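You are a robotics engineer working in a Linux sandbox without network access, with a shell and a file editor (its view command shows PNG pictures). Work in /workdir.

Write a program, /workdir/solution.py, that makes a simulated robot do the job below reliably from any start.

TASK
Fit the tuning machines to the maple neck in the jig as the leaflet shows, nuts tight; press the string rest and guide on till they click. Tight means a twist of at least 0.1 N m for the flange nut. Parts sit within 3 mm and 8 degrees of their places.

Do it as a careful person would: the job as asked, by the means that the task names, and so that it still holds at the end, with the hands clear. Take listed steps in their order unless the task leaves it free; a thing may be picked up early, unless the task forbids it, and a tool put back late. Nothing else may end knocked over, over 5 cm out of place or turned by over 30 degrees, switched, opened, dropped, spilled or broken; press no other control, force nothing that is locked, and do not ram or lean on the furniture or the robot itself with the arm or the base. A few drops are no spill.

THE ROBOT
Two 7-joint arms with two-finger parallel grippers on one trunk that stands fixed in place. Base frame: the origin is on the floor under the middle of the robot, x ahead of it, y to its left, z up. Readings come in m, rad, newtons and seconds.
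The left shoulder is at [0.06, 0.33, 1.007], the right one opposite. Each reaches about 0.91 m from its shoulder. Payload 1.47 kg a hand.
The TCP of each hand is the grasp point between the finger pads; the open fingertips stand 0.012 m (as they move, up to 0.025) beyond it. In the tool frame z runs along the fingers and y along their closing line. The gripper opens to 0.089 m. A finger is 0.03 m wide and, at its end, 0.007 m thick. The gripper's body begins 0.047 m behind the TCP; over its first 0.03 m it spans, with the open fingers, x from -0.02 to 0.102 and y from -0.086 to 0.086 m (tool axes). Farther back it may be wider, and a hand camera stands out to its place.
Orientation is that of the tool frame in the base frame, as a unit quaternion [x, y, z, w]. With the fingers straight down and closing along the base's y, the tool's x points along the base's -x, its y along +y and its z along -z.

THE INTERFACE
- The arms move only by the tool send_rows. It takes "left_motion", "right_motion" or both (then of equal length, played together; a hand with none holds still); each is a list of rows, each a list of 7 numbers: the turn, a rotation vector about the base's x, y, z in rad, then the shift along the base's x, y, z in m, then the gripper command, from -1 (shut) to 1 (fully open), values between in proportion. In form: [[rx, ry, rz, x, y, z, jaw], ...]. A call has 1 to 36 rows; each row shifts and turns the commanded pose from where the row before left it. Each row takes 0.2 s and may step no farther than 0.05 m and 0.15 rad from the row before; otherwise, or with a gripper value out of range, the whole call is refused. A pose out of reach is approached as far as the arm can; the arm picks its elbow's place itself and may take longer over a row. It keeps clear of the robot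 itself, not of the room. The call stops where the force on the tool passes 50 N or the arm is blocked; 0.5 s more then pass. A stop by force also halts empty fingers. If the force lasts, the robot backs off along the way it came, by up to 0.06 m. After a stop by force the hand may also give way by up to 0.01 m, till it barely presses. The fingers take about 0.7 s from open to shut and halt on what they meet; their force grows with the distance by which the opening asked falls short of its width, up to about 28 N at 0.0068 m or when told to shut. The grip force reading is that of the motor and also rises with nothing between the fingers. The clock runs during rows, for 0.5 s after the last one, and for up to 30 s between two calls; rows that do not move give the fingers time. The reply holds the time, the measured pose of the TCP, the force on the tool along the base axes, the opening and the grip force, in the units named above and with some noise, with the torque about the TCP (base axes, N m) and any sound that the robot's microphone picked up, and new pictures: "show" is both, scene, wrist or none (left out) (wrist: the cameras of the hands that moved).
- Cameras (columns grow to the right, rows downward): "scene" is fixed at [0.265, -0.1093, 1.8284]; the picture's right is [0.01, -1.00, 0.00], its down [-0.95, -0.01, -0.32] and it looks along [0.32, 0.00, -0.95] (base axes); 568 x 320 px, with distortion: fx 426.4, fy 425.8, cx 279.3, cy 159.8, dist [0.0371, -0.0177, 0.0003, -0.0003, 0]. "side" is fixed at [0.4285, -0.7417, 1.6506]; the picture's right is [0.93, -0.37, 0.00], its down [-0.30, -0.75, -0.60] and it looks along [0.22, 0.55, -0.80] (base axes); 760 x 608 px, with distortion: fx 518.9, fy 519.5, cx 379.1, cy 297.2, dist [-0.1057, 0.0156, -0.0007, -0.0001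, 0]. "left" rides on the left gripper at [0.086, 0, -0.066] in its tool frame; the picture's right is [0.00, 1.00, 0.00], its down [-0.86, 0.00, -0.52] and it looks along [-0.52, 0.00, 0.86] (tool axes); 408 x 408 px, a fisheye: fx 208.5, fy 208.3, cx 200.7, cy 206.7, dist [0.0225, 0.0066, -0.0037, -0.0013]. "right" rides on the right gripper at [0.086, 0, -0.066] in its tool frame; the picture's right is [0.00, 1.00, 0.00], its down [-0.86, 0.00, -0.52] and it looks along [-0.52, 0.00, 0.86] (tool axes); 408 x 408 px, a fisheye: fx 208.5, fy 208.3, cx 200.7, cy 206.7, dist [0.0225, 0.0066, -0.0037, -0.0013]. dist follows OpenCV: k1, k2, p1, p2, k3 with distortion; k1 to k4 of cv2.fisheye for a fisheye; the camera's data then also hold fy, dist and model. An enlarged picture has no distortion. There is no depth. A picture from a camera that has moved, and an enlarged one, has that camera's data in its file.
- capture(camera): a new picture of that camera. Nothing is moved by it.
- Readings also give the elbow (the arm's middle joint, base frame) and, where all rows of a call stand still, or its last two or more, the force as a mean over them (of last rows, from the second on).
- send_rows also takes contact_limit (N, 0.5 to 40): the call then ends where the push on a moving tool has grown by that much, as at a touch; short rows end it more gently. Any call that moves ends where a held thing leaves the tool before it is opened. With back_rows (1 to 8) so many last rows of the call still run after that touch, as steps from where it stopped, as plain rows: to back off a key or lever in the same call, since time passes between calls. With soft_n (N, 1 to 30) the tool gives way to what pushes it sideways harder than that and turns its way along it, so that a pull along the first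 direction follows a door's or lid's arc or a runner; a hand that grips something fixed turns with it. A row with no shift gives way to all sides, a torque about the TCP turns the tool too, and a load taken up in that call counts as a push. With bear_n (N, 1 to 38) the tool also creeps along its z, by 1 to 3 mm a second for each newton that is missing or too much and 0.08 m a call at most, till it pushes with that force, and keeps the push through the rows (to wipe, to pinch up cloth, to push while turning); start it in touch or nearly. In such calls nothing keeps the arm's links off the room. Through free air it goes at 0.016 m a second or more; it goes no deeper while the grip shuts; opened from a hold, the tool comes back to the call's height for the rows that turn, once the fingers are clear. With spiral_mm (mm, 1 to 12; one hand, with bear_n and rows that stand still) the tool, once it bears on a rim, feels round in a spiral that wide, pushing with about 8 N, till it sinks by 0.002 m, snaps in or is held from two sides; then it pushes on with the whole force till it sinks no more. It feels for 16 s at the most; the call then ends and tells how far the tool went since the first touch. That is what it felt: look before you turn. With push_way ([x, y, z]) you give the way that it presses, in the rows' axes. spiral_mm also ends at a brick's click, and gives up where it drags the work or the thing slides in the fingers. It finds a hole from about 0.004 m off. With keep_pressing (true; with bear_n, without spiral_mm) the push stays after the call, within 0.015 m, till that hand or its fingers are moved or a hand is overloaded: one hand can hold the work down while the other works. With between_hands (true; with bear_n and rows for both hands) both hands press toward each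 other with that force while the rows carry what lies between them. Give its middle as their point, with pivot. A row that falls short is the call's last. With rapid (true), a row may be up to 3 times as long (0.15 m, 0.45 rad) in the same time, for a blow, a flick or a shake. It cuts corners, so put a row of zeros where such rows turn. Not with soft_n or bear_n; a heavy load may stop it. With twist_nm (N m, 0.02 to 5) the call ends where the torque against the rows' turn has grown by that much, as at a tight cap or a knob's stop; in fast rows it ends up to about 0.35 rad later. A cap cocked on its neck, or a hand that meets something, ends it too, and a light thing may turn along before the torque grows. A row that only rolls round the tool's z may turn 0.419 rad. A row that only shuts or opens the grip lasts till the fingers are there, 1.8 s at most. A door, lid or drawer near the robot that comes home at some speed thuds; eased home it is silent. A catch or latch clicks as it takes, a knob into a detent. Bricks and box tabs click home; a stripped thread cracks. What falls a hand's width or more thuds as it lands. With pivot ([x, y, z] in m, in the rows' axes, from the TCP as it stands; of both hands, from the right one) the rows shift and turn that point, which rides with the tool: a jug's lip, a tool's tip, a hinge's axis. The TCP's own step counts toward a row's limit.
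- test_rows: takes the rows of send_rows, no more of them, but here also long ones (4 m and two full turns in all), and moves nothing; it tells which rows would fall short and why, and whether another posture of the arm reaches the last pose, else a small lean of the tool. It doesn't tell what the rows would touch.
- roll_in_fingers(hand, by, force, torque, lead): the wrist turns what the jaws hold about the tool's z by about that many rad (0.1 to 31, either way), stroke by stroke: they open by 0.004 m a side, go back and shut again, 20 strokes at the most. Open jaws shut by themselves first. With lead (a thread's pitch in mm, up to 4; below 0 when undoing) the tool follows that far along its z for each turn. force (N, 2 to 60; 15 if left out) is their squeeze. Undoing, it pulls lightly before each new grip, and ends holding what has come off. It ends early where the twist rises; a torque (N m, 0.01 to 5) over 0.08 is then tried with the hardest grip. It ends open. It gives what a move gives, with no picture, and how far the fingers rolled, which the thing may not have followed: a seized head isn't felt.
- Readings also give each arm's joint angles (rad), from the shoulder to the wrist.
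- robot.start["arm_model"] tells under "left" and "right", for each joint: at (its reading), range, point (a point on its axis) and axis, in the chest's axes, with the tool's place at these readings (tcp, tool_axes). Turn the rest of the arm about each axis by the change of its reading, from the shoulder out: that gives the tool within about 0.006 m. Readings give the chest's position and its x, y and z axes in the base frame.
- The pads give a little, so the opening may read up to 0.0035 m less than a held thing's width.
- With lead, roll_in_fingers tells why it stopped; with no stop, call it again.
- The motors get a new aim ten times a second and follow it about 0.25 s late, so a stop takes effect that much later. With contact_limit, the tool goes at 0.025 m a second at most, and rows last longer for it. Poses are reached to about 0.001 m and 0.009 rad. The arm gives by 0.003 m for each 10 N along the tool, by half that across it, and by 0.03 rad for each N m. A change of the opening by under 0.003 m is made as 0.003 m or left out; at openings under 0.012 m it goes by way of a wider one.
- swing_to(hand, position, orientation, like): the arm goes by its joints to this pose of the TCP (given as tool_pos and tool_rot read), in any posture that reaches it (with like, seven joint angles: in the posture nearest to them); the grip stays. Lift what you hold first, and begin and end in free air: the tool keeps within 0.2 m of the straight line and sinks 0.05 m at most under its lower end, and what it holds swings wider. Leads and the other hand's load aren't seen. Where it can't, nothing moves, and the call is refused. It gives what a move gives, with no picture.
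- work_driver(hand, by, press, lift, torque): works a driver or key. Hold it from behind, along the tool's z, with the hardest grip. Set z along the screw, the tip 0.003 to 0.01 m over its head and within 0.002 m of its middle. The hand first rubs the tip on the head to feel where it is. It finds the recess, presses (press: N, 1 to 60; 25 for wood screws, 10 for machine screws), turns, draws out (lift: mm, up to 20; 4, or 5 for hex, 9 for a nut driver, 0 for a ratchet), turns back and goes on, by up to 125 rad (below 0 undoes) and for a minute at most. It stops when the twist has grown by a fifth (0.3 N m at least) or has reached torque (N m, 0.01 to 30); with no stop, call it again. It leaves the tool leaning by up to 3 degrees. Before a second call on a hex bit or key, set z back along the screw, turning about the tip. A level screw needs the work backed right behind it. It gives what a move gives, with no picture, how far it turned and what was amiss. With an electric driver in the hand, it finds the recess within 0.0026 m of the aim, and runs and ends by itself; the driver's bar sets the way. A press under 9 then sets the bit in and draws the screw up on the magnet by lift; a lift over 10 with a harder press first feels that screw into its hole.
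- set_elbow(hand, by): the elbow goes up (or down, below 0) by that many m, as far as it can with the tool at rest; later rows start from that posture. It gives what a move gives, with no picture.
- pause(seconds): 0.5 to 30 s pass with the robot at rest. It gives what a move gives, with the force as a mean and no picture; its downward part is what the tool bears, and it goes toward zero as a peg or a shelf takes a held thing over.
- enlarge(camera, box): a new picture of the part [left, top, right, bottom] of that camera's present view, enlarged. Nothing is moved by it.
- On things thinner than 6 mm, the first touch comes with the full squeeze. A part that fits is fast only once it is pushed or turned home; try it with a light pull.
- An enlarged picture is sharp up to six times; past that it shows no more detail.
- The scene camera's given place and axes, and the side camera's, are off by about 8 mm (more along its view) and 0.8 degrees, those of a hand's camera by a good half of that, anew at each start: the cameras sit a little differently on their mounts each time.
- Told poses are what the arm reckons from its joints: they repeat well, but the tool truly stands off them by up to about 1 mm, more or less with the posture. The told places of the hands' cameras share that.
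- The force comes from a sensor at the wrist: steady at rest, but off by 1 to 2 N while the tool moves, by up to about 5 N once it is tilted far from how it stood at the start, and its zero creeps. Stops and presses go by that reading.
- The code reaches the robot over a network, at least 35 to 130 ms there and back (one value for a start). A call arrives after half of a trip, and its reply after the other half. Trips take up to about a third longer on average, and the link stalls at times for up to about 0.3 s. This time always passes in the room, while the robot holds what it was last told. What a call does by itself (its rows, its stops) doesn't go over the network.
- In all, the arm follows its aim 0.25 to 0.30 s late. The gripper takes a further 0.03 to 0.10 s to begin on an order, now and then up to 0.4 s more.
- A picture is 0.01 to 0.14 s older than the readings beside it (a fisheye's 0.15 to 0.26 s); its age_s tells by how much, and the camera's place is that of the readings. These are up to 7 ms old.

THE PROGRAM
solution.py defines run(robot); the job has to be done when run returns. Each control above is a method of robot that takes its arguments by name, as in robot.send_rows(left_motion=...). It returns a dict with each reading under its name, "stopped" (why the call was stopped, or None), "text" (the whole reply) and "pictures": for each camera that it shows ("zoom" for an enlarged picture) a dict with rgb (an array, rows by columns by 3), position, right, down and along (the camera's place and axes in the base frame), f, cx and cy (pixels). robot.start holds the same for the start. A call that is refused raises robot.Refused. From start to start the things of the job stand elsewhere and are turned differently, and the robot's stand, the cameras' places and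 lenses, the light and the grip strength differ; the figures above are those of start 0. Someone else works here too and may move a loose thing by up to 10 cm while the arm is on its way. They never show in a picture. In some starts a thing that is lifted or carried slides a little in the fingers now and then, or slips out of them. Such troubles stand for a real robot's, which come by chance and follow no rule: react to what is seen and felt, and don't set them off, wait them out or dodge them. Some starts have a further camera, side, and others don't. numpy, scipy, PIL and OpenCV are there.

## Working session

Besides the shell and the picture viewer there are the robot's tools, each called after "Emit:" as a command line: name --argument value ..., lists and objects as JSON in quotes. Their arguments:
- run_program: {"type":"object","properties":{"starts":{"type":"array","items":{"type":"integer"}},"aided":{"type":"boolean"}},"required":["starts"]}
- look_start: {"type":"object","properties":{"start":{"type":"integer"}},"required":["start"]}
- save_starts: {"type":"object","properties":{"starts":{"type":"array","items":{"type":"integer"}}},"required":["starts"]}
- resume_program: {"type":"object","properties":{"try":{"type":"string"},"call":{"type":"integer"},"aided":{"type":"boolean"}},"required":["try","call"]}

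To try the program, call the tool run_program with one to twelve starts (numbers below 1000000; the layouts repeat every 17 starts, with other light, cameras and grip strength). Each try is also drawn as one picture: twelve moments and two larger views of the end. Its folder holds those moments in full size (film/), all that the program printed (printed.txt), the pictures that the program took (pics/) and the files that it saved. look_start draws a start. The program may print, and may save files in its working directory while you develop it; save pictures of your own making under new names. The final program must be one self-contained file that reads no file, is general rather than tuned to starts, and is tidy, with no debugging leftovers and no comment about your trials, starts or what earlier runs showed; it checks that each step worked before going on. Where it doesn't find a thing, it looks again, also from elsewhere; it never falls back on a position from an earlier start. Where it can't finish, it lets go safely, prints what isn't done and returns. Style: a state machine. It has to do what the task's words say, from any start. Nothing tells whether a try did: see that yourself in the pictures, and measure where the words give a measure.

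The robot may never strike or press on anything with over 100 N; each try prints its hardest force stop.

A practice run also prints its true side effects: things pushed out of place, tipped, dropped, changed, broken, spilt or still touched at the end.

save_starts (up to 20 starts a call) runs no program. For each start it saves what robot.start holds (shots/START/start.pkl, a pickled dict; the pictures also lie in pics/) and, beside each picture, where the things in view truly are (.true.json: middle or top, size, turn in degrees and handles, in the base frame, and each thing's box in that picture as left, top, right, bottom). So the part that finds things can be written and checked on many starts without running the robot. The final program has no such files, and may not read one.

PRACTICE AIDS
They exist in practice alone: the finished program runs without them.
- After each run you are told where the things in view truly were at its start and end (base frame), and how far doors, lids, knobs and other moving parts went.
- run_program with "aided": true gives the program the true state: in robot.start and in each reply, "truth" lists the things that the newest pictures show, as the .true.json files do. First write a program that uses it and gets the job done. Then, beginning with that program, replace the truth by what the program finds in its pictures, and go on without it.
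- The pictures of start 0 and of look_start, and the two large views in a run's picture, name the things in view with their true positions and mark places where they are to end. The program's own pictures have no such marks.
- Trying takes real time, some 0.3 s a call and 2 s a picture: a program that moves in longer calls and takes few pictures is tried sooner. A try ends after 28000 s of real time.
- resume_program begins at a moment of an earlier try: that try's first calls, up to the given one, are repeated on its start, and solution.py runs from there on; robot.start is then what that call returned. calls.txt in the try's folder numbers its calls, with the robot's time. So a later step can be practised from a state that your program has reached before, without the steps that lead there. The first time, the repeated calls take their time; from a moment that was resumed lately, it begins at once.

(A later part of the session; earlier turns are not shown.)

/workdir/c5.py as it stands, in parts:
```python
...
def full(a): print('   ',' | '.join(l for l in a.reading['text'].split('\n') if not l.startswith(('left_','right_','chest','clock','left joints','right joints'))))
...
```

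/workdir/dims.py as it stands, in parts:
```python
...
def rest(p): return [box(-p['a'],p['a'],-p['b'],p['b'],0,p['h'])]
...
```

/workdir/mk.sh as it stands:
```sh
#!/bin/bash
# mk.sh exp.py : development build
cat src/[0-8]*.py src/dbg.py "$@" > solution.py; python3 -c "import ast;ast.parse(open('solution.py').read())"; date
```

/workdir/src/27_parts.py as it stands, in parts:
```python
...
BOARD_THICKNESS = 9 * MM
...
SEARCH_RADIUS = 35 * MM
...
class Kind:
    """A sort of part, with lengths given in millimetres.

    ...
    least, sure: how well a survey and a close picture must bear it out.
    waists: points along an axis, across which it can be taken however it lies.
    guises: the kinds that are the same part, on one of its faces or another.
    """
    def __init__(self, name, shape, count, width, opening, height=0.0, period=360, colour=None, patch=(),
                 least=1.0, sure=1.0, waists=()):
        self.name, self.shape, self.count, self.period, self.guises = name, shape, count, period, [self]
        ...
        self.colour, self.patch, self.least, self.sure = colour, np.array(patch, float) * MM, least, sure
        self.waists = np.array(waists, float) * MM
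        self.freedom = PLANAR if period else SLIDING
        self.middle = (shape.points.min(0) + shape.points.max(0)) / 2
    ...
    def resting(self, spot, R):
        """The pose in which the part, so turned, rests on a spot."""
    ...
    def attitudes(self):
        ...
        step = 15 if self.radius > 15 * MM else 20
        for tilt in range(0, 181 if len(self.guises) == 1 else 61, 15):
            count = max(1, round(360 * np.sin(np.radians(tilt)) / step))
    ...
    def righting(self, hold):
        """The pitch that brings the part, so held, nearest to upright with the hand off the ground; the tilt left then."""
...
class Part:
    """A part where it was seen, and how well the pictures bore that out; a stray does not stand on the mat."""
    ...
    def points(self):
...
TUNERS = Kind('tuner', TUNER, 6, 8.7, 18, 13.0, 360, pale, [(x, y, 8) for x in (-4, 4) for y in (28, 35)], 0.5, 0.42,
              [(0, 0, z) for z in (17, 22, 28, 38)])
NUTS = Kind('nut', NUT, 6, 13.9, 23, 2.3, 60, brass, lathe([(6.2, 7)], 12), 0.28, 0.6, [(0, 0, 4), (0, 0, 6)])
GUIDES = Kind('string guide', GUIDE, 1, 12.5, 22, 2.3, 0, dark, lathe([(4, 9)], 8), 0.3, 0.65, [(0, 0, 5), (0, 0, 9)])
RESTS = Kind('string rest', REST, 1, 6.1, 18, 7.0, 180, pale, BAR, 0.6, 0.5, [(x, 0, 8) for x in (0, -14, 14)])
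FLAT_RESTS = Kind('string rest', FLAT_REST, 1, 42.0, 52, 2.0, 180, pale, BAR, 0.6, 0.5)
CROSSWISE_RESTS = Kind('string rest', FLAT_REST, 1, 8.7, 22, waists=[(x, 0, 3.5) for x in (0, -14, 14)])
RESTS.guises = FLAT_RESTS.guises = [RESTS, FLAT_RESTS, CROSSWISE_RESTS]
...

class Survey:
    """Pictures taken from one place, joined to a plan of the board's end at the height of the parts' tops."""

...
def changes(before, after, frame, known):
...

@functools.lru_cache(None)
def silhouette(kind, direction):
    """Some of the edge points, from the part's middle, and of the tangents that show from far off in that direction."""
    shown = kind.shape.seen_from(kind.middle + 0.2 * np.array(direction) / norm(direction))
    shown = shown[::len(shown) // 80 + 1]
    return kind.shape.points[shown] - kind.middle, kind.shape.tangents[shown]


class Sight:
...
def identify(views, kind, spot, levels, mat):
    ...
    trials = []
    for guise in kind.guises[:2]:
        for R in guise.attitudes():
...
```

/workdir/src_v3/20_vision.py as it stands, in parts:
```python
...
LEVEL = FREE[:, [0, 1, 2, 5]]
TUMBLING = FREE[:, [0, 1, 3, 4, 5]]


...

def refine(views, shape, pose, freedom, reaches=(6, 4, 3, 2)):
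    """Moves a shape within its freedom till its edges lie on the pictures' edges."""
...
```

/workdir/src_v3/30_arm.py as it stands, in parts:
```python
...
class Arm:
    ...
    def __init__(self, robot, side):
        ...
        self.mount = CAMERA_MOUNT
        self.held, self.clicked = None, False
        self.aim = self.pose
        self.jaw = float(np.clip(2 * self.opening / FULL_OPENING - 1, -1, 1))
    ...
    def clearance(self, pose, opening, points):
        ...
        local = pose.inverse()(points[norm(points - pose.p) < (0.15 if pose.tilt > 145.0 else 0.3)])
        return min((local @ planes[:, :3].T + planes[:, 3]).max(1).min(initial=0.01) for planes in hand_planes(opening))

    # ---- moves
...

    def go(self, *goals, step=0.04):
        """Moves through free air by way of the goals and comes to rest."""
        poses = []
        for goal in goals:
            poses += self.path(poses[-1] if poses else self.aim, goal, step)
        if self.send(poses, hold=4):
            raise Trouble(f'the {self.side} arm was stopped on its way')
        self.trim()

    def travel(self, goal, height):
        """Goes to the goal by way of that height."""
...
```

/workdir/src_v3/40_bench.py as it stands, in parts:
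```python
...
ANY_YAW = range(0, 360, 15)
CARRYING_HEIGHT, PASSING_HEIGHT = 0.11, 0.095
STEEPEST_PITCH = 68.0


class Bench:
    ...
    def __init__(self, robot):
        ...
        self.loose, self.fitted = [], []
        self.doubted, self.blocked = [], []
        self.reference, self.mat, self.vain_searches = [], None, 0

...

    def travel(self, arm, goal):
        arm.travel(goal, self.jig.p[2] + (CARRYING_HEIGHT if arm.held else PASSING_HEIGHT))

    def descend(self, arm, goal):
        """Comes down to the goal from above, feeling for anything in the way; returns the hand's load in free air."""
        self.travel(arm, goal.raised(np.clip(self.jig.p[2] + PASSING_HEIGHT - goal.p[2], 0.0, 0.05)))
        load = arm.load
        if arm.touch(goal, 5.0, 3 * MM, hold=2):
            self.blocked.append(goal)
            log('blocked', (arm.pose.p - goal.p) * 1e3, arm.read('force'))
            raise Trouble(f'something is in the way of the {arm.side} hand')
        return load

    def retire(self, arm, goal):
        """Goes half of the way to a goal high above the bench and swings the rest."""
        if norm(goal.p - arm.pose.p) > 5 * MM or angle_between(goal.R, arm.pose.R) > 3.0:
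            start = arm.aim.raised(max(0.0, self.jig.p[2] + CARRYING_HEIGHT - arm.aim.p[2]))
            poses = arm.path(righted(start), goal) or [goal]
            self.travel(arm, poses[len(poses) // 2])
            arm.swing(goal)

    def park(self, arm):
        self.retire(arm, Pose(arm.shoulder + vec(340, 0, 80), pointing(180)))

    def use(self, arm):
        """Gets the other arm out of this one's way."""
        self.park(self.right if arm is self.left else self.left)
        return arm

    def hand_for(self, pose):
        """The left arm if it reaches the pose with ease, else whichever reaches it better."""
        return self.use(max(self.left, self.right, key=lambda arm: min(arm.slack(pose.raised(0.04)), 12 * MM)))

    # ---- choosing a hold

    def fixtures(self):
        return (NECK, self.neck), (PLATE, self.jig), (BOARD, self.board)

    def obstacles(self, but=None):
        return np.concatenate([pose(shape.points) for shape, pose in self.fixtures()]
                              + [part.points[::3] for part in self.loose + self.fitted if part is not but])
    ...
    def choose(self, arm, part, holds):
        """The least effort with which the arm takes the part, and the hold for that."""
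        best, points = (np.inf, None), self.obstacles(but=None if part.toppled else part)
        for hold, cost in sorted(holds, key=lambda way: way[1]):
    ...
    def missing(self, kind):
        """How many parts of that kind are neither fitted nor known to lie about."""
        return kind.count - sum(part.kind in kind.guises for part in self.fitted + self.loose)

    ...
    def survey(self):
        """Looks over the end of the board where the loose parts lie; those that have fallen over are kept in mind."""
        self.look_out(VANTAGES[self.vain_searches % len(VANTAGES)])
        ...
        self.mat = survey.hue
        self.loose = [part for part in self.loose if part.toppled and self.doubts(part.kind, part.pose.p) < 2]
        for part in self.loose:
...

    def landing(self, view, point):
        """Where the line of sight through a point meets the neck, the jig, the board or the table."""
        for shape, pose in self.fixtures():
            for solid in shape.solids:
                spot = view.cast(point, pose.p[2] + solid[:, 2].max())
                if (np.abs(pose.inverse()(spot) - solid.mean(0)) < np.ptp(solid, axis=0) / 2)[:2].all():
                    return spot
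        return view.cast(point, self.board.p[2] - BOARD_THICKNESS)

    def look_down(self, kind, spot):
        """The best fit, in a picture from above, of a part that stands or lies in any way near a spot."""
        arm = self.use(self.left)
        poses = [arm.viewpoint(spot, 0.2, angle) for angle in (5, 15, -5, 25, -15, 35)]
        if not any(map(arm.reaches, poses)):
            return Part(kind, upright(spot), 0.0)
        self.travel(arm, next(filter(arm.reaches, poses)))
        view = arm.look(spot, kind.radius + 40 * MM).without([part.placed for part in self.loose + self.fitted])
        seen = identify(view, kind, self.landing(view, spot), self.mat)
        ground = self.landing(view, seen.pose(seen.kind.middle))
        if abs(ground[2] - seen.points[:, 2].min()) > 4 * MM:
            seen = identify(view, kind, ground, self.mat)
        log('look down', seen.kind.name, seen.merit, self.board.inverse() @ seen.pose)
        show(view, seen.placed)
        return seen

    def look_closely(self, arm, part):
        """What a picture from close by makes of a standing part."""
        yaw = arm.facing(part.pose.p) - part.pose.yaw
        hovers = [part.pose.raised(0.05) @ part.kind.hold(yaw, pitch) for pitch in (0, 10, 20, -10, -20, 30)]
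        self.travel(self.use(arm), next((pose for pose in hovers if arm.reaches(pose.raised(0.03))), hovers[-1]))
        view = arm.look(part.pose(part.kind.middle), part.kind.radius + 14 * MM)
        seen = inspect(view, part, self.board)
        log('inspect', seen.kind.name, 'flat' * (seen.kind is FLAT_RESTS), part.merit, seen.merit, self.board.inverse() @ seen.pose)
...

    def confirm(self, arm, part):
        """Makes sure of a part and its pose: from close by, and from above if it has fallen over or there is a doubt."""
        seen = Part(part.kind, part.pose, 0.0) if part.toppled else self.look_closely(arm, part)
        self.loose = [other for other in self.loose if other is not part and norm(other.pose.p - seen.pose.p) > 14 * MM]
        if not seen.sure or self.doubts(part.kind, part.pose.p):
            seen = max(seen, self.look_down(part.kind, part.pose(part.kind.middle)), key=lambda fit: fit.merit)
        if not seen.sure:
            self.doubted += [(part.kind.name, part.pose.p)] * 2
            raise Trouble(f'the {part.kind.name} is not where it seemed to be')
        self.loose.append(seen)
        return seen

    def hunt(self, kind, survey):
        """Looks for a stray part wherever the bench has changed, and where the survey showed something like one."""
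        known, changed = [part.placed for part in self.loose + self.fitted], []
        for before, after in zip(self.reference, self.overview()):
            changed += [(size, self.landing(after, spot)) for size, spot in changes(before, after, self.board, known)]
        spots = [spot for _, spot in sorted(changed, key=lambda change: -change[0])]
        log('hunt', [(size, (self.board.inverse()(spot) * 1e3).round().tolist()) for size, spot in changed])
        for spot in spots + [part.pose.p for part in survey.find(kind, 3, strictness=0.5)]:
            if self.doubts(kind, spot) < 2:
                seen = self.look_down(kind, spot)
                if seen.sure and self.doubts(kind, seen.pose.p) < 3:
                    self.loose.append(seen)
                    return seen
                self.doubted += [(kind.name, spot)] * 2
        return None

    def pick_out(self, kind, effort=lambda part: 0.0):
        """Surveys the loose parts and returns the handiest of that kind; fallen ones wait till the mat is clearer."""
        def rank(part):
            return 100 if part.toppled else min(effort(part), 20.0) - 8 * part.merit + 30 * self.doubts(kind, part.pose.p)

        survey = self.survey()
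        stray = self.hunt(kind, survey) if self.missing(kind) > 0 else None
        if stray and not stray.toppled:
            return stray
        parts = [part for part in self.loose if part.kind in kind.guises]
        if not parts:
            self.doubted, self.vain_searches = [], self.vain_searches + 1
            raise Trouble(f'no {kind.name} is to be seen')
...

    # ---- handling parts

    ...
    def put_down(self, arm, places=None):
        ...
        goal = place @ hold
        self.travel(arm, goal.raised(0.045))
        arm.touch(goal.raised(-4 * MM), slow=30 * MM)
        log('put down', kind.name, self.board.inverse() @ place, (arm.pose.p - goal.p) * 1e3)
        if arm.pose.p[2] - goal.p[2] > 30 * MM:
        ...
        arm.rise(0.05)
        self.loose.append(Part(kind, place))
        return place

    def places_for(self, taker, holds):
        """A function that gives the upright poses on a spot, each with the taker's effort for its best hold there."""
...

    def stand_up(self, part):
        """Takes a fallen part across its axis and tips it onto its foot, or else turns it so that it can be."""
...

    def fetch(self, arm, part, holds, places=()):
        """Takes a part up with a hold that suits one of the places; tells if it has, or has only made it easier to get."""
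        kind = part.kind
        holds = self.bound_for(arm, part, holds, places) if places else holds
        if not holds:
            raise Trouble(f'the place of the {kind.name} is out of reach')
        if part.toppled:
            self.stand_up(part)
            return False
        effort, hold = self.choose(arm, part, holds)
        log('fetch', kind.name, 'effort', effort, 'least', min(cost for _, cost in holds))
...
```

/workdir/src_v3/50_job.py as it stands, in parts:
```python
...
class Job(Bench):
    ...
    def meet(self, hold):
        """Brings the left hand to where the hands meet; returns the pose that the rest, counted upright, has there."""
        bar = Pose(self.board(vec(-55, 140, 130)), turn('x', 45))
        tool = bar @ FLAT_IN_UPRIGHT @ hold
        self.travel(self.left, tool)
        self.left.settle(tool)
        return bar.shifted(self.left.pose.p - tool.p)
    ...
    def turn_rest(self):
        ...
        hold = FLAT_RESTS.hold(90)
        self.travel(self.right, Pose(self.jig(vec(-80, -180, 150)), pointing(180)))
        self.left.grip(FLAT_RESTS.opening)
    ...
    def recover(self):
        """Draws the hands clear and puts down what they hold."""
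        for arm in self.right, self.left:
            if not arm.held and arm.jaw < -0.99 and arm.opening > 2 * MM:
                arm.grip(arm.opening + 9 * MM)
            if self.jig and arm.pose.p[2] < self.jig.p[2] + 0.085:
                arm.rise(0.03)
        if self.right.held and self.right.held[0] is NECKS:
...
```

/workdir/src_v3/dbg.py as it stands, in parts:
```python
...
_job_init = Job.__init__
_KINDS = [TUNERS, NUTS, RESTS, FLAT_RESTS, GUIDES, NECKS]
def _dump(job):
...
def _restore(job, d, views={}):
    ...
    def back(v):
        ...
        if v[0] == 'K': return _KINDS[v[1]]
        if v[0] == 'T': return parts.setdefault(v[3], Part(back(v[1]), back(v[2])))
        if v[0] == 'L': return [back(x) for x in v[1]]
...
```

View /workdir/pics/a.png

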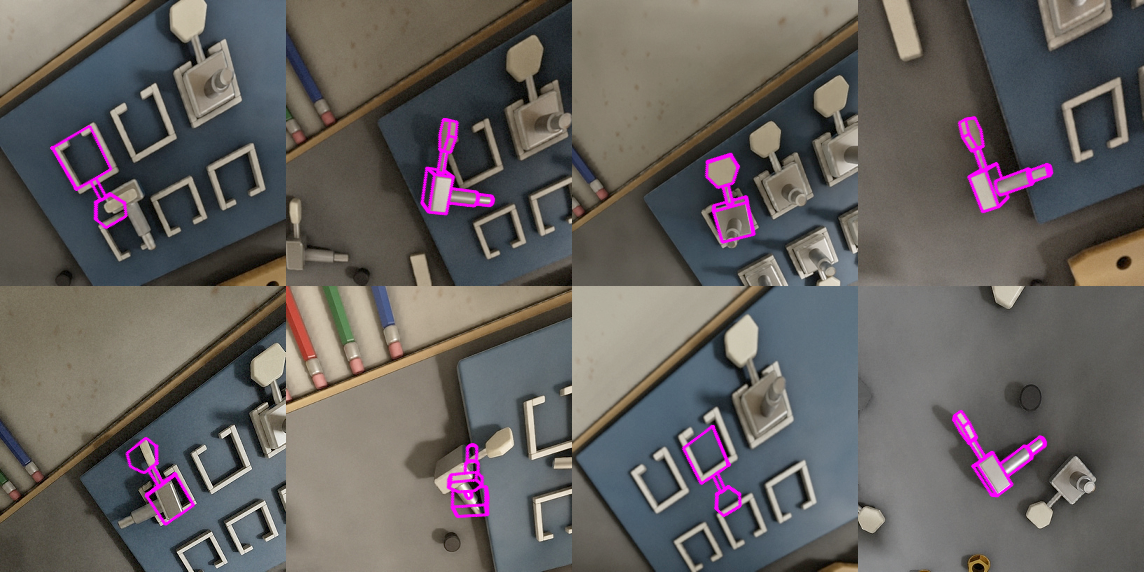

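```bash
cd /workdir; python3 - <<'PY'
p='src/27_parts.py'; s=open(p).read()
s=s.replace("for tilt in range(0, 181 if len(self.guises) == 1 else 61, 15):","for tilt in range(0, self.most_tilt + 1, 15):")
s=s.replace("least=1.0, sure=1.0, waists=()):","least=1.0, sure=1.0, waists=(), most_tilt=180):")
s=s.replace("        self.waists = np.array(waists, float) * MM\n","        self.waists, self.most_tilt = np.array(waists, float) * MM, most_tilt\n")
s=s.replace("    waists: points along an axis, across which it can be taken however it lies.\n","    waists, most_tilt: points along an axis across which it can be taken however it lies, and how far it may lie tilted.\n")
s=s.replace("[(0, 0, z) for z in (17, 22, 28, 38)])","[(0, 0, z) for z in (17, 22, 28, 38)], 150)")
s=s.replace("0.6, 0.5, [(x, 0, 8) for x in (0, -14, 14)])","0.6, 0.5, [(x, 0, 8) for x in (-14, 0, 14)], 45)")
s=s.replace("BAR, 0.6, 0.5)\nCROSS","BAR, 0.6, 0.5, most_tilt=60)\nCROSS")
s=s.replace("waists=[(x, 0, 3.5) for x in (0, -14, 14)])","waists=[(x, 0, 3.5) for x in (-14, 0, 14)])")
s=s.replace('''class Survey:
''','''class Relief:
    """How high things stand on and round the board, as a map with cells of 2 mm."""

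    def __init__(self, board, things):
        self.into = (board @ Pose(vec(-400, -600))).inverse()
        self.heights = np.full((400, 650), board.p[2] - BOARD_THICKNESS, np.float32)
        for solid in sorted((pose(solid) for shape, pose in things for solid in shape.solids), key=lambda s: s[:, 2].max()):
            cv2.fillConvexPoly(self.heights, cv2.convexHull(self.cells(solid)[:, ::-1]), solid[:, 2].max())

    def cells(self, points):
        return np.round(self.into(points)[..., :2] / (2 * MM)).clip(0, np.array(self.heights.shape) - 1).astype(np.int32)

    def spread(self, by):
        """The relief with all that stands out widened by that much, or narrowed if it is below 0."""
        relief, disc = copy.copy(self), cv2.getStructuringElement(cv2.MORPH_ELLIPSE, (round(abs(by) / MM) + 1,) * 2)
        relief.heights = (cv2.dilate if by > 0 else cv2.erode)(self.heights, disc)
        return relief

    def under(self, points):
        return self.heights[tuple(np.moveaxis(self.cells(points), -1, 0))]

    def gap(self, points):
        """The least height of the points over it."""
        return (points[:, 2] - self.under(points)).min()


class Survey:
''')
open(p,'w').write(s)

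p='src/20_vision.py'; s=open(p).read()
a=s.index("@functools.lru_cache\ndef hand_planes"); b=s.index("def refine(")
s=s[:a]+'''@functools.lru_cache
def whole_hand(opening):
    """The hand with its camera and the wrist."""
    camera, wrist = box(30, 106, -20, 20, -100, -47), box(-48, 48, -48, 48, -290, -100)
    return Shape([corners / MM for corners in hand_solids(opening)] + [camera, wrist], step=7.0)


'''+s[b:]
s=s.replace("TUMBLING = FREE[:, [0, 1, 3, 4, 5]]\n","")
open(p,'w').write(s)

p='src/30_arm.py'; s=open(p).read()
s=s.replace("for planes in hand_planes(opening))","\n                   for planes in whole_hand(opening).planes)").replace("min(initial=0.01) \n","min(initial=0.01)\n")
open(p,'w').write(s)

p='src/40_bench.py'; s=open(p).read()
s=s.replace("CARRYING_HEIGHT, PASSING_HEIGHT = 0.11, 0.095\nSTEEPEST_PITCH = 68.0\n","PASSING_HEIGHT, SWINGING_HEIGHT = 0.095, 0.11\nLEEWAY = 8 * MM\n")
s=s.replace("        self.doubted, self.blocked = [], []\n","        self.doubted, self.blocked, self.last_seen = [], [], []\n")
a=s.index("    def travel(self"); b=s.index("    def retire(self")
s=s[:a]+'''    def travel(self, arm, goal):
        arm.travel(goal, self.jig.p[2] + PASSING_HEIGHT)

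    def carry(self, arm, goal, leeway=LEEWAY):
        """Takes what the arm holds to over the goal, by the way along which it would have least far to fall."""
        kind, hold = arm.held
        relief = Relief(self.board, self.fixtures() + self.parts())
        roof, ground = relief.spread(leeway), relief.spread(-6 * MM)
        unseen = TUNER.points[:, 2].max() if self.missing(TUNERS) > (kind is TUNERS) else FLOOR
        roof.heights = np.maximum(roof.heights, self.board.p[2] + unseen) + leeway
        held = hold.inverse()(kind.shape.points[::5])
        body = np.r_[held, whole_hand(kind.width).points]
        start, end = arm.aim, Pose([*goal.p[:2], arm.aim.p[2]], goal.R)

        def route(*vias):
            stops = start, righted(start), *vias, righted(end), end
            poses = [start] + [pose for a, b in zip(stops, stops[1:]) for pose in arm.path(a, b, 0.02)]
            lifts, rows = np.array([-roof.gap(pose(body)) for pose in poses]), np.arange(len(poses))
            lifts[0], lifts[-1] = max(lifts[0], 0.0), max(lifts[-1], goal.p[2] - end.p[2])
            lifts = (lifts - 12 * MM * (abs(rows - rows[:, None]) - 1).clip(0)).max(1)
            return [pose.raised(lift) for pose, lift in zip(poses, lifts)]

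        def risk(poses):
            return sum(1 + (ground.gap(pose(held)) / 0.025) ** 2 for pose in poses)

        vias = [Pose([*self.board(vec(x, y))[:2], end.p[2]], righted(end).R) for x in range(-95, 96, 30) for y in range(170, 451, 35)]
        poses = min([route()] + [route(via) for via in vias if arm.reaches(via.raised(0.06))], key=risk)
        log('carry', len(poses), risk(poses), np.array([ground.gap(pose(held)) for pose in poses[::2]]).round(3) * 1e3)
        arm.follow(arm.path(start, poses[0], 0.015) + poses)

    def descend(self, arm, goal):
        """Comes down to the goal from above, feeling for anything in the way; returns the hand's load in free air."""
        if arm.held:
            self.carry(arm, goal.raised(2 * MM))
        else:
            self.travel(arm, goal.raised(np.clip(self.jig.p[2] + PASSING_HEIGHT - goal.p[2], 0.0, 0.05)))
        load = arm.load
        if arm.touch(goal, 5.0, 3 * MM, hold=2):
            self.blocked.append(goal)
            log('blocked', (arm.pose.p - goal.p) * 1e3, arm.read('force'))
            raise Trouble(f'something is in the way of the {arm.side} hand')
        return load

'''+s[b:]
s=s.replace("LEEWAY = 8 * MM\n","LEEWAY = 8 * MM\nFLOOR = 8 * MM\n")
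s=s.replace("CARRYING_HEIGHT","SWINGING_HEIGHT")
s=s.replace('''        return (NECK, self.neck), (PLATE, self.jig), (BOARD, self.board)
''','''        return [(NECK, self.neck), (NESTS, self.jig), (PLATE, self.jig), (BOARD, self.board)]

    def parts(self):
        return [part.placed for part in self.loose + self.fitted]
''')
s=s.replace("self.obstacles(but=None if part.toppled else part)","self.obstacles(but=None if part.stray else part)")
s=s.replace("those that have fallen over are kept in mind","strays are kept in mind")
s=s.replace("[part for part in self.loose if part.toppled and self.doubts(part.kind, part.pose.p) < 2]","[part for part in self.loose if part.stray and self.doubts(part.kind, part.pose.p) < 2]")
a=s.index("    def landing(self"); b=s.index("    def look_closely(self")
s=s[:a]+'''    def landing(self, view, point):
        """Where the line of sight through a point meets the neck, the jig, the board or the table."""
        spots = np.array([view.cast(point, self.board.p[2] + z * MM) for z in range(55, -11, -1)])
        return spots[np.argmax(spots[:, 2] <= Relief(self.board, self.fixtures()).under(spots))]

    def look_round(self, spot, radius):
        """Pictures of a spot from above and from two sides, as far as the left arm reaches, without the known parts."""
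        arm, views = self.use(self.left), []
        poses = [arm.viewpoint(spot, 0.2, angle, winding) for angle in (0, 30, -18) for winding in (0, 70, -70)]
        poses = [pose for pose in poses if arm.reaches(pose.raised(0.02))]
        for _ in poses[:3]:
            self.travel(arm, max(poses, key=lambda pose: min((norm(pose(arm.mount.p) - view.camera.p) for view in views), default=0)))
            views.append(arm.look(spot, radius))
        return [view.without(self.parts()).behind((NECK, self.neck.raised(-2 * MM)), *self.parts()) for view in views]

    def look_down(self, kind, spot):
        """The best fit of a part that stands or lies in any way near a spot."""
        ground, line = Relief(self.board, self.fixtures()), np.linspace(-SEARCH_RADIUS, SEARCH_RADIUS, 15)
        heights, spot = ground.under(spot + grid(line, line)), np.r_[spot[:2], ground.under(spot)]
        views = self.look_round(spot, kind.radius + SEARCH_RADIUS + 5 * MM)
        if not views:
            return Part(kind, upright(spot), 0.0)
        log('spot', kind.name, len(views), self.board.inverse()(spot) * 1e3, self.mat)
        seen = identify(views, kind, spot, np.arange(heights.min(), heights.max() + 7 * MM, 4 * MM), self.mat)
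        log('look down', seen.kind.name, seen.merit, self.board.inverse() @ seen.pose, 'gap', ground.gap(seen.points) * 1e3)
        for view in views:
            show(view, seen.placed)
        if seen.pose.tilt < 8.0 and abs(seen.pose.p[2] - self.board.p[2]) < 3 * MM:
            return Part(seen.kind, upright([*seen.pose.p[:2], self.board.p[2]], seen.pose.yaw), seen.merit)
        return seen

'''+s[b:]
s=s.replace("part.pose(part.kind.middle)","part.middle")
a=s.index("    def confirm(self"); b=s.index("    # ---- handling parts")
s=s[:a]+'''    def confirm(self, arm, part):
        """Makes sure of a part and its pose: from close by, and from several sides if it is a stray or there is a doubt."""
        seen = Part(part.kind, part.pose, 0.0) if part.stray else self.look_closely(arm, part)
        self.loose = [other for other in self.loose if other is not part and norm(other.pose.p - seen.pose.p) > 14 * MM]
        if not seen.sure or self.doubts(part.kind, part.pose.p):
            seen = max(seen, self.look_down(part.kind, part.middle), key=lambda fit: fit.merit)
        if not seen.sure:
            self.doubted += [(part.kind.name, part.pose.p)] * 2
            raise Trouble(f'the {part.kind.name} is not where it seemed to be')
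        self.loose.append(seen)
        return seen

    def leads(self, kind, survey):
        """Where a lost part may be: where it was last, where the bench has changed, where the survey showed its like."""
        while self.last_seen:
            yield self.last_seen.pop()
        changed = [(size, self.landing(after, spot)) for before, after in zip(self.reference, self.overview())
                   for size, spot in changes(before, after, self.board, self.parts())]
        log('hunt', [(size, (self.board.inverse()(spot) * 1e3).round().tolist()) for size, spot in changed])
        yield from (spot for _, spot in sorted(changed, key=lambda change: -change[0])[:8])
        yield from (part.pose.p for part in survey.find(kind, 3, strictness=0.5))

    def hunt(self, kind, survey):
        """Follows up the leads till one shows a part of that kind."""
        searched = []
        for spot in self.leads(kind, survey):
            if all(norm((spot - other)[:2]) > 0.6 * SEARCH_RADIUS for other in searched):
                searched.append(spot)
                seen = self.look_down(kind, spot)
                if seen.sure:
                    self.loose.append(seen)
                    return seen
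        return None

    def pick_out(self, kind, effort=lambda part: 0.0):
        """Surveys the loose parts and returns the handiest of that kind; strays come first if they can be got at."""
        def rank(part):
            if part.stray:
                return 100 if self.choose(self.left, *self.rescue_holds(part))[1] is None else -20 + 30 * self.doubts(kind, part.pose.p)
            return min(effort(part), 20.0) - 8 * part.merit + 30 * self.doubts(kind, part.pose.p)

        survey = self.survey()
        found = self.hunt(kind, survey) if self.missing(kind) > 0 else None
        self.last_seen, parts = [], [part for part in self.loose if part.kind in kind.guises]
        if not parts:
            self.doubted, self.vain_searches = [], self.vain_searches + 1
            raise Trouble(f'no {kind.name} is to be seen')
        part = min(parts, key=rank)
        return part if part is found and part.stray else self.confirm(self.left, part)

'''+s[b:]

s=s.replace('''        self.travel(arm, goal.raised(0.045))
        arm.touch(goal.raised(-4 * MM), slow=30 * MM)
''','''        self.carry(arm, goal, LEEWAY if places else 4 * LEEWAY)
        arm.touch(goal.raised(-4 * MM), slow=30 * MM)
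''')
s=s.replace('''        self.loose.append(Part(kind, place))
        return place
''','''        self.loose.append(Part(kind, place))
        self.last_seen.append(place(kind.middle))
        return place
''')
a=s.index("    def stand_up(self"); b=s.index("    def fetch(self")
s=s[:a]+'''    def rescue_holds(self, part):
        """A stray as the jaws can take it across its axis, and the holds for that, the cheaper the better they right it."""
        part.kind = kind = CROSSWISE_RESTS if part.kind is FLAT_RESTS else part.kind
        ground, waists = Relief(self.board, self.fixtures()), part.pose(kind.waists)
        axis, corners = (waists[1] - waists[0]) / norm(waists[1] - waists[0]), np.concatenate(hand_solids(kind.opening))
        holds = []
        for yaw in heading(axis) + np.array(ANY_YAW):
            skew = abs(pointing(yaw)[:, 1] @ axis)
            for waist, pitch, offset, depth in itertools.product(
                    waists, (0, -16, 16, 30), (0, -7, 7, -12, 12), (2, 4, 8)) if skew < 0.2 else ():
                tool = Pose(waist, pointing(yaw, pitch)) @ Pose(vec(offset, 0, depth) - finger_reach(kind.width) * UP)
                if ground.gap(tool(corners)) > 0.8 * MM:
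                    hold = part.pose.inverse() @ tool
                    tilt = kind.righting(hold)[1]
                    holds.append((hold, tilt / 8 + 8 * (tilt > 40) + abs(pitch) / 10 + abs(offset) / 8 + 8 / depth + 15 * skew))
        return part, holds

    def rescue(self, part):
        """Takes a stray up and sets it on the mat: on its foot, or else so that it can be tipped onto that next."""
        arm = self.left
        _, hold = self.choose(arm, *self.rescue_holds(part))
        self.take(arm, part, hold)
        pitch, tilt = part.kind.righting(hold)
        log('rescue', 'hold', hold, 'pitch', pitch, 'tilt', tilt)
        windings = (-90, 90) if tilt > 40 and pitch < 0 else [winding for winding in range(-90, 91, 15) if abs(winding) + pitch < 91]
        self.put_down(arm, lambda spot: [(part.kind.resting(spot, pointing(arm.facing(spot) + winding, pitch) @ hold.R.T), 0.0)
                                         for winding in windings])

'''+s[b:]
s=s.replace('''        kind = part.kind
        holds = self.bound_for(arm, part, holds, places) if places else holds
        if not holds:
            raise Trouble(f'the place of the {kind.name} is out of reach')
        if part.toppled:
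            self.stand_up(part)
            return False
''','''        kind = part.kind
        if part.stray:
            self.rescue(part)
            return False
        holds = self.bound_for(arm, part, holds, places) if places else holds
        if not holds:
            raise Trouble(f'the place of the {kind.name} is out of reach')
''')
open(p,'w').write(s)

p='src/30_arm.py'; s=open(p).read()
s=s.replace('''    def go(self, *goals, step=0.04):
        """Moves through free air by way of the goals and comes to rest."""
        poses = []
        for goal in goals:
            poses += self.path(poses[-1] if poses else self.aim, goal, step)
        if self.send(poses, hold=4):
            raise Trouble(f'the {self.side} arm was stopped on its way')
        self.trim()
''','''    def follow(self, poses):
        """Plays the poses through free air and comes to rest."""
        if self.send(poses, hold=4):
            raise Trouble(f'the {self.side} arm was stopped on its way')
        self.trim()

    def go(self, *goals, step=0.04):
        """Moves in straight lines by way of the goals."""
        poses = []
        for goal in goals:
            poses += self.path(poses[-1] if poses else self.aim, goal, step)
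        self.follow(poses)
''')
s=s.replace("        self.held, self.clicked = None, False\n","        self.held, self.clicked = None, False\n")
open(p,'w').write(s)

p='src/50_job.py'; s=open(p).read()
s=s.replace("bar = Pose(self.board(vec(-55, 140, 130)), turn('x', 45))","bar = Pose(self.board(vec(-55, 140, 70)), turn('x', 45))")
s=s.replace("        self.travel(self.left, tool)\n        self.left.settle(tool)","        (self.carry if self.left.held else self.travel)(self.left, tool)\n        self.left.settle(tool)")
s=s.replace("self.travel(self.right, Pose(self.jig(vec(-80, -180, 150)), pointing(180)))","self.carry(self.right, Pose(self.jig(vec(-110, -180, 70)), pointing(180)))")
s=s.replace('''        for arm in self.right, self.left:
            if not arm.held and arm.jaw < -0.99 and arm.opening > 2 * MM:
                arm.grip(arm.opening + 9 * MM)
''','''        for arm in self.right, self.left:
            if self.board and not arm.held and arm.jaw < -0.99:
                self.last_seen.append(arm.pose.p)
                arm.grip(arm.opening + 9 * MM)
''')
open(p,'w').write(s)
PY
sed -i 's/_KINDS = \[TUNERS, NUTS, RESTS, FLAT_RESTS, GUIDES, NECKS\]/_KINDS = [TUNERS, NUTS, RESTS, FLAT_RESTS, GUIDES, NECKS, CROSSWISE_RESTS]/; s/return (.T., conv(v.kind), conv(v.pose), id(v))/return ("T", conv(v.kind), conv(v.pose), id(v), v.stray)/; s/Part(back(v\[1\]), back(v\[2\])))/Part(back(v[1]), back(v[2]), 1.0, len(v) > 4 and v[4]))/' src/dbg.py
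grep -n "toppled\|hand_planes\|TUMBLING\|stand_up" src/*.py; ls shots | head -30 | tr '\n' ' '
```

```text
0 1 10 11 12 13 14 15 16 2 3 4 5 6 7 8 9 
```

```bash
cd /workdir; python3 - <<'PY'
p='src/27_parts.py'; s=open(p).read()
s=s.replace("CROSSWISE_RESTS = Kind('string rest', FLAT_REST, 1, 8.7, 22, waists=[(x, 0, 3.5) for x in (-14, 0, 14)])\nRESTS.guises = FLAT_RESTS.guises = [RESTS, FLAT_RESTS, CROSSWISE_RESTS]",
"CROSSWISE_RESTS = Kind('string rest', FLAT_REST, 1, 8.7, 22, 2.0, 180, pale, BAR, waists=[(x, 0, 3.5) for x in (-14, 0, 14)])\nRESTS.guises = FLAT_RESTS.guises = CROSSWISE_RESTS.guises = [RESTS, FLAT_RESTS]")
s=s.replace("kind.guises[:2]","kind.guises")
open(p,'w').write(s)
p='src/40_bench.py'; s=open(p).read()
s=s.replace("sum(part.kind in kind.guises for part in self.fitted + self.loose)","sum(part.kind.name == kind.name for part in self.fitted + self.loose)")
s=s.replace("[part for part in self.loose if part.kind in kind.guises]","[part for part in self.loose if part.kind.name == kind.name]")
open(p,'w').write(s)
PY
cat > t9.py <<'PY'
from lib import *
from lib import _restore
import pickle,re
class Fake:
    Refused = KeyError
    def __init__(s, n): s.start = pickle.load(open('/workdir/shots/%d/start.pkl' % (n % 17), 'rb'))
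def state(folder, call):
    name, d = pickle.load(open('/workdir/runs/%s/s%04d.pkl' % (folder, call), 'rb'))
    j = Job(Fake(int(re.search(r'start(\d+)', folder).group(1))))
    _restore(j, {k: v for k, v in d.items() if k not in ('reference', 'resume')}); return j
def call_of(folder, n):
    return max(int(l.split()[1][1:]) for l in open('/workdir/runs/%s/log.txt' % folder) if 'STATE' in l and int(l.split()[2][1:]) < n)
def calls(folder, name):
    return [int(l.split()[1][1:]) for l in open('/workdir/runs/%s/log.txt' % folder) if 'STATE ' + name in l]
PY
cat > t12.py <<'PY'
from t9 import *
import time, lib
for f,name in ('038_start96','seat_tuner'),('038_start96','set_nut'):
  for c in calls(f,name)[:6:2]:
    j=state(f,c); arm=j.left
    arm.follow=lambda poses: print('   ', [(j.board.inverse()(p.p)*1e3).round().astype(int).tolist() for p in poses[::3]], max(norm(a.p-b.p) for a,b in zip(poses,poses[1:])).round(3))
    t=time.time()
    if name=='seat_tuner': goal=(j.nest(j.farthest(j.empty_nests))@arm.held[1]).raised(0.014)
    else: goal=(j.handiest(arm,[upright(j.post(j.farthest(j.bare_posts)).p,y) for y in ANY_YAW])@arm.held[1]).raised(0.025)
    j.carry(arm,goal); print(name,c,round(time.time()-t,1), j.missing(TUNERS))
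lib.log=lambda *a:None
for st,n in (97,67),(100,74),(89,43):
    f='038_start%d'%st; j=state(f,call_of(f,n)); v=load(38,n,st)
    mat=Survey([load(38,k,st) for k in range(20,24)],j.board).hue
    ray=v.camera.R@np.r_[(v.lens.size/2-v.lens.centre)/v.lens.f,1]
    spot=j.landing(v,v.camera.p+ray*0.1)
    s=identify([v.without([p.placed for p in j.fitted])],TUNERS,spot,spot[2]+np.array([0])*MM,mat)
    j.loose=[p for p in j.loose if norm(p.middle-s.middle)>0.02]+[s]
    s.pose=s.pose.raised(-Relief(j.board,j.fixtures()).gap(s.points))
    t=time.time(); part,holds=j.rescue_holds(s); t1=time.time()-t; e,h=j.choose(j.left,part,holds)
    print(st,j.board.inverse()@s.pose,len(holds),e,h,h and TUNERS.righting(h),h and (180-(s.pose@h).tilt),t1,time.time()-t)
PY
python3 t12.py
```

```text
   0 c0 v0 carry 12 17.47 [16.0, 19.0, 23.0, 14.0, 14.0, 14.0]
    [[72, 279, 54], [73, 239, 57], [75, 179, 67], [77, 120, 67], [79, 60, 67]] 0.021
seat_tuner 64 0.2 1
   0 c0 v0 carry 15 21.67 [16.0, 16.0, 16.0, 15.0, 19.0, 23.0, 14.0, 14.0]
    [[-15, 375, 54], [2, 340, 54], [27, 289, 57], [52, 238, 57], [77, 187, 67], [79, 140, 67]] 0.02
seat_tuner 112 0.2 1
   0 c0 v0 carry 30 42.74 [16.0, 16.0, 16.0, 16.0, 16.0, 16.0, 16.0, 23.0, 23.0, 8.0, 14.0, 14.0, 14.0, 14.0, 14.0]
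    [[1, 259, 54], [1, 251, 54], [0, 239, 54], [-1, 228, 54], [-2, 216, 54], [-2, 205, 61], [-3, 193, 61], [-4, 182, 67], [-5, 170, 67], [13, 115, 67], [30, 60, 67]] 0.019
seat_tuner 155 0.4 1
   0 c0 v0 carry 21 42.43 [16.0, 16.0, 8.0, 16.0, 16.0, 25.0, 49.0, 27.0, 27.0, 27.0, 27.0]
    [[-96, 410, 45], [-78, 376, 45], [-50, 325, 45], [-23, 274, 45], [4, 222, 66], [29, 168, 97], [55, 114, 97], [81, 60, 97]] 0.023
set_nut 292 0.3 0
   0 c0 v0 carry 15 33.40 [16.0, 16.0, 16.0, 35.0, 41.0, 27.0, 27.0, 27.0]
    [[-68, 302, 43], [-37, 278, 43], [9, 241, 50], [55, 205, 76], [66, 153, 95], [78, 100, 95]] 0.023
set_nut 326 0.3 0
   0 c0 v0 carry 43 72.40 [16.0, 16.0, 16.0, 16.0, 16.0, 16.0, 16.0, 16.0, 16.0, 16.0, 16.0, 16.0, 16.0, 16.0, 16.0, 16.0, 16.0, 11.0, 43.0, 41.0, 27.0, 27.0]
    [[33, 348, 43], [35, 341, 43], [36, 329, 43], [38, 318, 43], [40, 307, 43], [41, 295, 43], [43, 284, 43], [45, 273, 43], [46, 261, 43], [48, 250, 43], [50, 239, 44], [52, 228, 44], [53, 216, 59], [55, 205, 76], [73, 156, 95]] 0.021
set_nut 421 0.5 0
97 <[76.1, 173.7, 29.8] yaw -124.9 tilt 103.1> 49 12.779590813162944 <[-25.1, 1.7, 28.5] yaw 176.1 tilt 76.9> (np.int64(68), np.float64(35.099072735292445)) 0.0 0.03808879852294922 0.08227849006652832
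100 <[17.8, 212.1, 11.1] yaw -90.9 tilt 71.9> 223 3.577051400938404 <[-20.0, 0.2, 44.5] yaw 179.4 tilt 108.1> (np.int64(68), np.float64(3.928777281166323)) 0.0 0.058728694915771484 0.06864047050476074
89 <[5.2, 312.0, 13.9] yaw -73.4 tilt 104.6> 162 31.84214280838849 <[-23.4, -0.4, 21.8] yaw -179.1 tilt 45.4> (np.int64(68), np.float64(66.58617667579504)) 30.00000000000003 0.052644968032836914 0.6974005699157715
```

```bash
cd /workdir; cat > drop.py <<'PY'

# ---- development only: deliberate drops, and an early end
DROP = {'tuner': 0.0, 'nut': 0.0, 'string rest': 0.0, 'string guide': 0.0}
MOST = {'tuner': 0, 'nut': 0, 'string rest': 0, 'string guide': 0}
TIGHTEN, END_AT, LIMIT, HIGH = 6, None, 9999, 0.0
_R = {}
_take = Bench.take
def take(self, arm, part, hold):
    _take(self, arm, part, hold)
    rng = _R.setdefault('rng', np.random.default_rng(int(self.jig.p[0] * 1e7) % 100003))
    name = part.kind.name
    _R['armed'] = MOST[name] > 0 and not part.stray and rng.random() < DROP[name]
Bench.take = take
_follow = Arm.follow
def follow(self, poses):
    if not (self.held and _R.get('armed') and len(poses) > 6 and norm(poses[-1].p - self.aim.p) > 0.06):
        return _follow(self, poses)
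    if self.held[0] is FLAT_RESTS and _R['rng'].random() < 0.5:
        return _follow(self, poses)
    _R['armed'] = False
    MOST[self.held[0].name] -= 1
    far = np.array([norm((p.p - poses[0].p)[:2]) for p in poses])
    k = max(2, int(np.argmax(far >= _R['rng'].uniform(0.25, 1.0) * far.max())) + 1)
    if _R['rng'].random() < HIGH:
        poses = [p.raised(min(0.03, 0.01 * i)) for i, p in enumerate(poses)]
    if k > 30:
        self.send(poses[:k - 20]); poses, k = poses[k - 20:], 20
    path = [self.aim] + poses[:k + 1]
    kind, self.held = self.held[0], None
    wide = 2 * (kind.width + 0.008) / FULL_OPENING - 1
    rows = [[*rotvec(b.R @ a.R.T).tolist(), *(b.p - a.p).tolist(), -1.0 if i < k - 1 else wide] for i, (a, b) in enumerate(zip(path, path[1:]))]
    self.call('send_rows', **{f'{self.side}_motion': rows + [[0, 0, 0, 0, 0, 0, wide]] * 2})
    self.aim, self.jaw = self.pose, wide
    _STATE['job'].last_seen.append(self.pose.p)
    log('DROPPED', kind.name, _STATE['job'].board.inverse() @ path[min(k, len(path) - 1)])
    raise Trouble(f'dropped the {kind.name}')
Arm.follow = follow
_tighten = Job.tighten_nut
def tighten_nut(self):
    if len(self.loose_nuts) <= 6 - TIGHTEN:
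        self.loose_nuts, self.reference = [], self.overview()
        return self.take_rest
    return _tighten(self)
Job.tighten_nut = tighten_nut
class _End(Exception): pass
_log2, _run = log, run
def log(*a):
    _log2(*a)
    if a[0] == 'STATE' and (a[1] == END_AT or _CLOCK[0] > LIMIT): raise _End(a[1])
def run(robot):
    try: _run(robot)
    except _End as e: print('ended at', e, round(_CLOCK[0]))
PY
echo "END_AT, LIMIT = 'sight_jig', 750" > /tmp/x.py; ./mk.sh drop.py /tmp/x.py
```

```text
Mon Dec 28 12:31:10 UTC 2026
```

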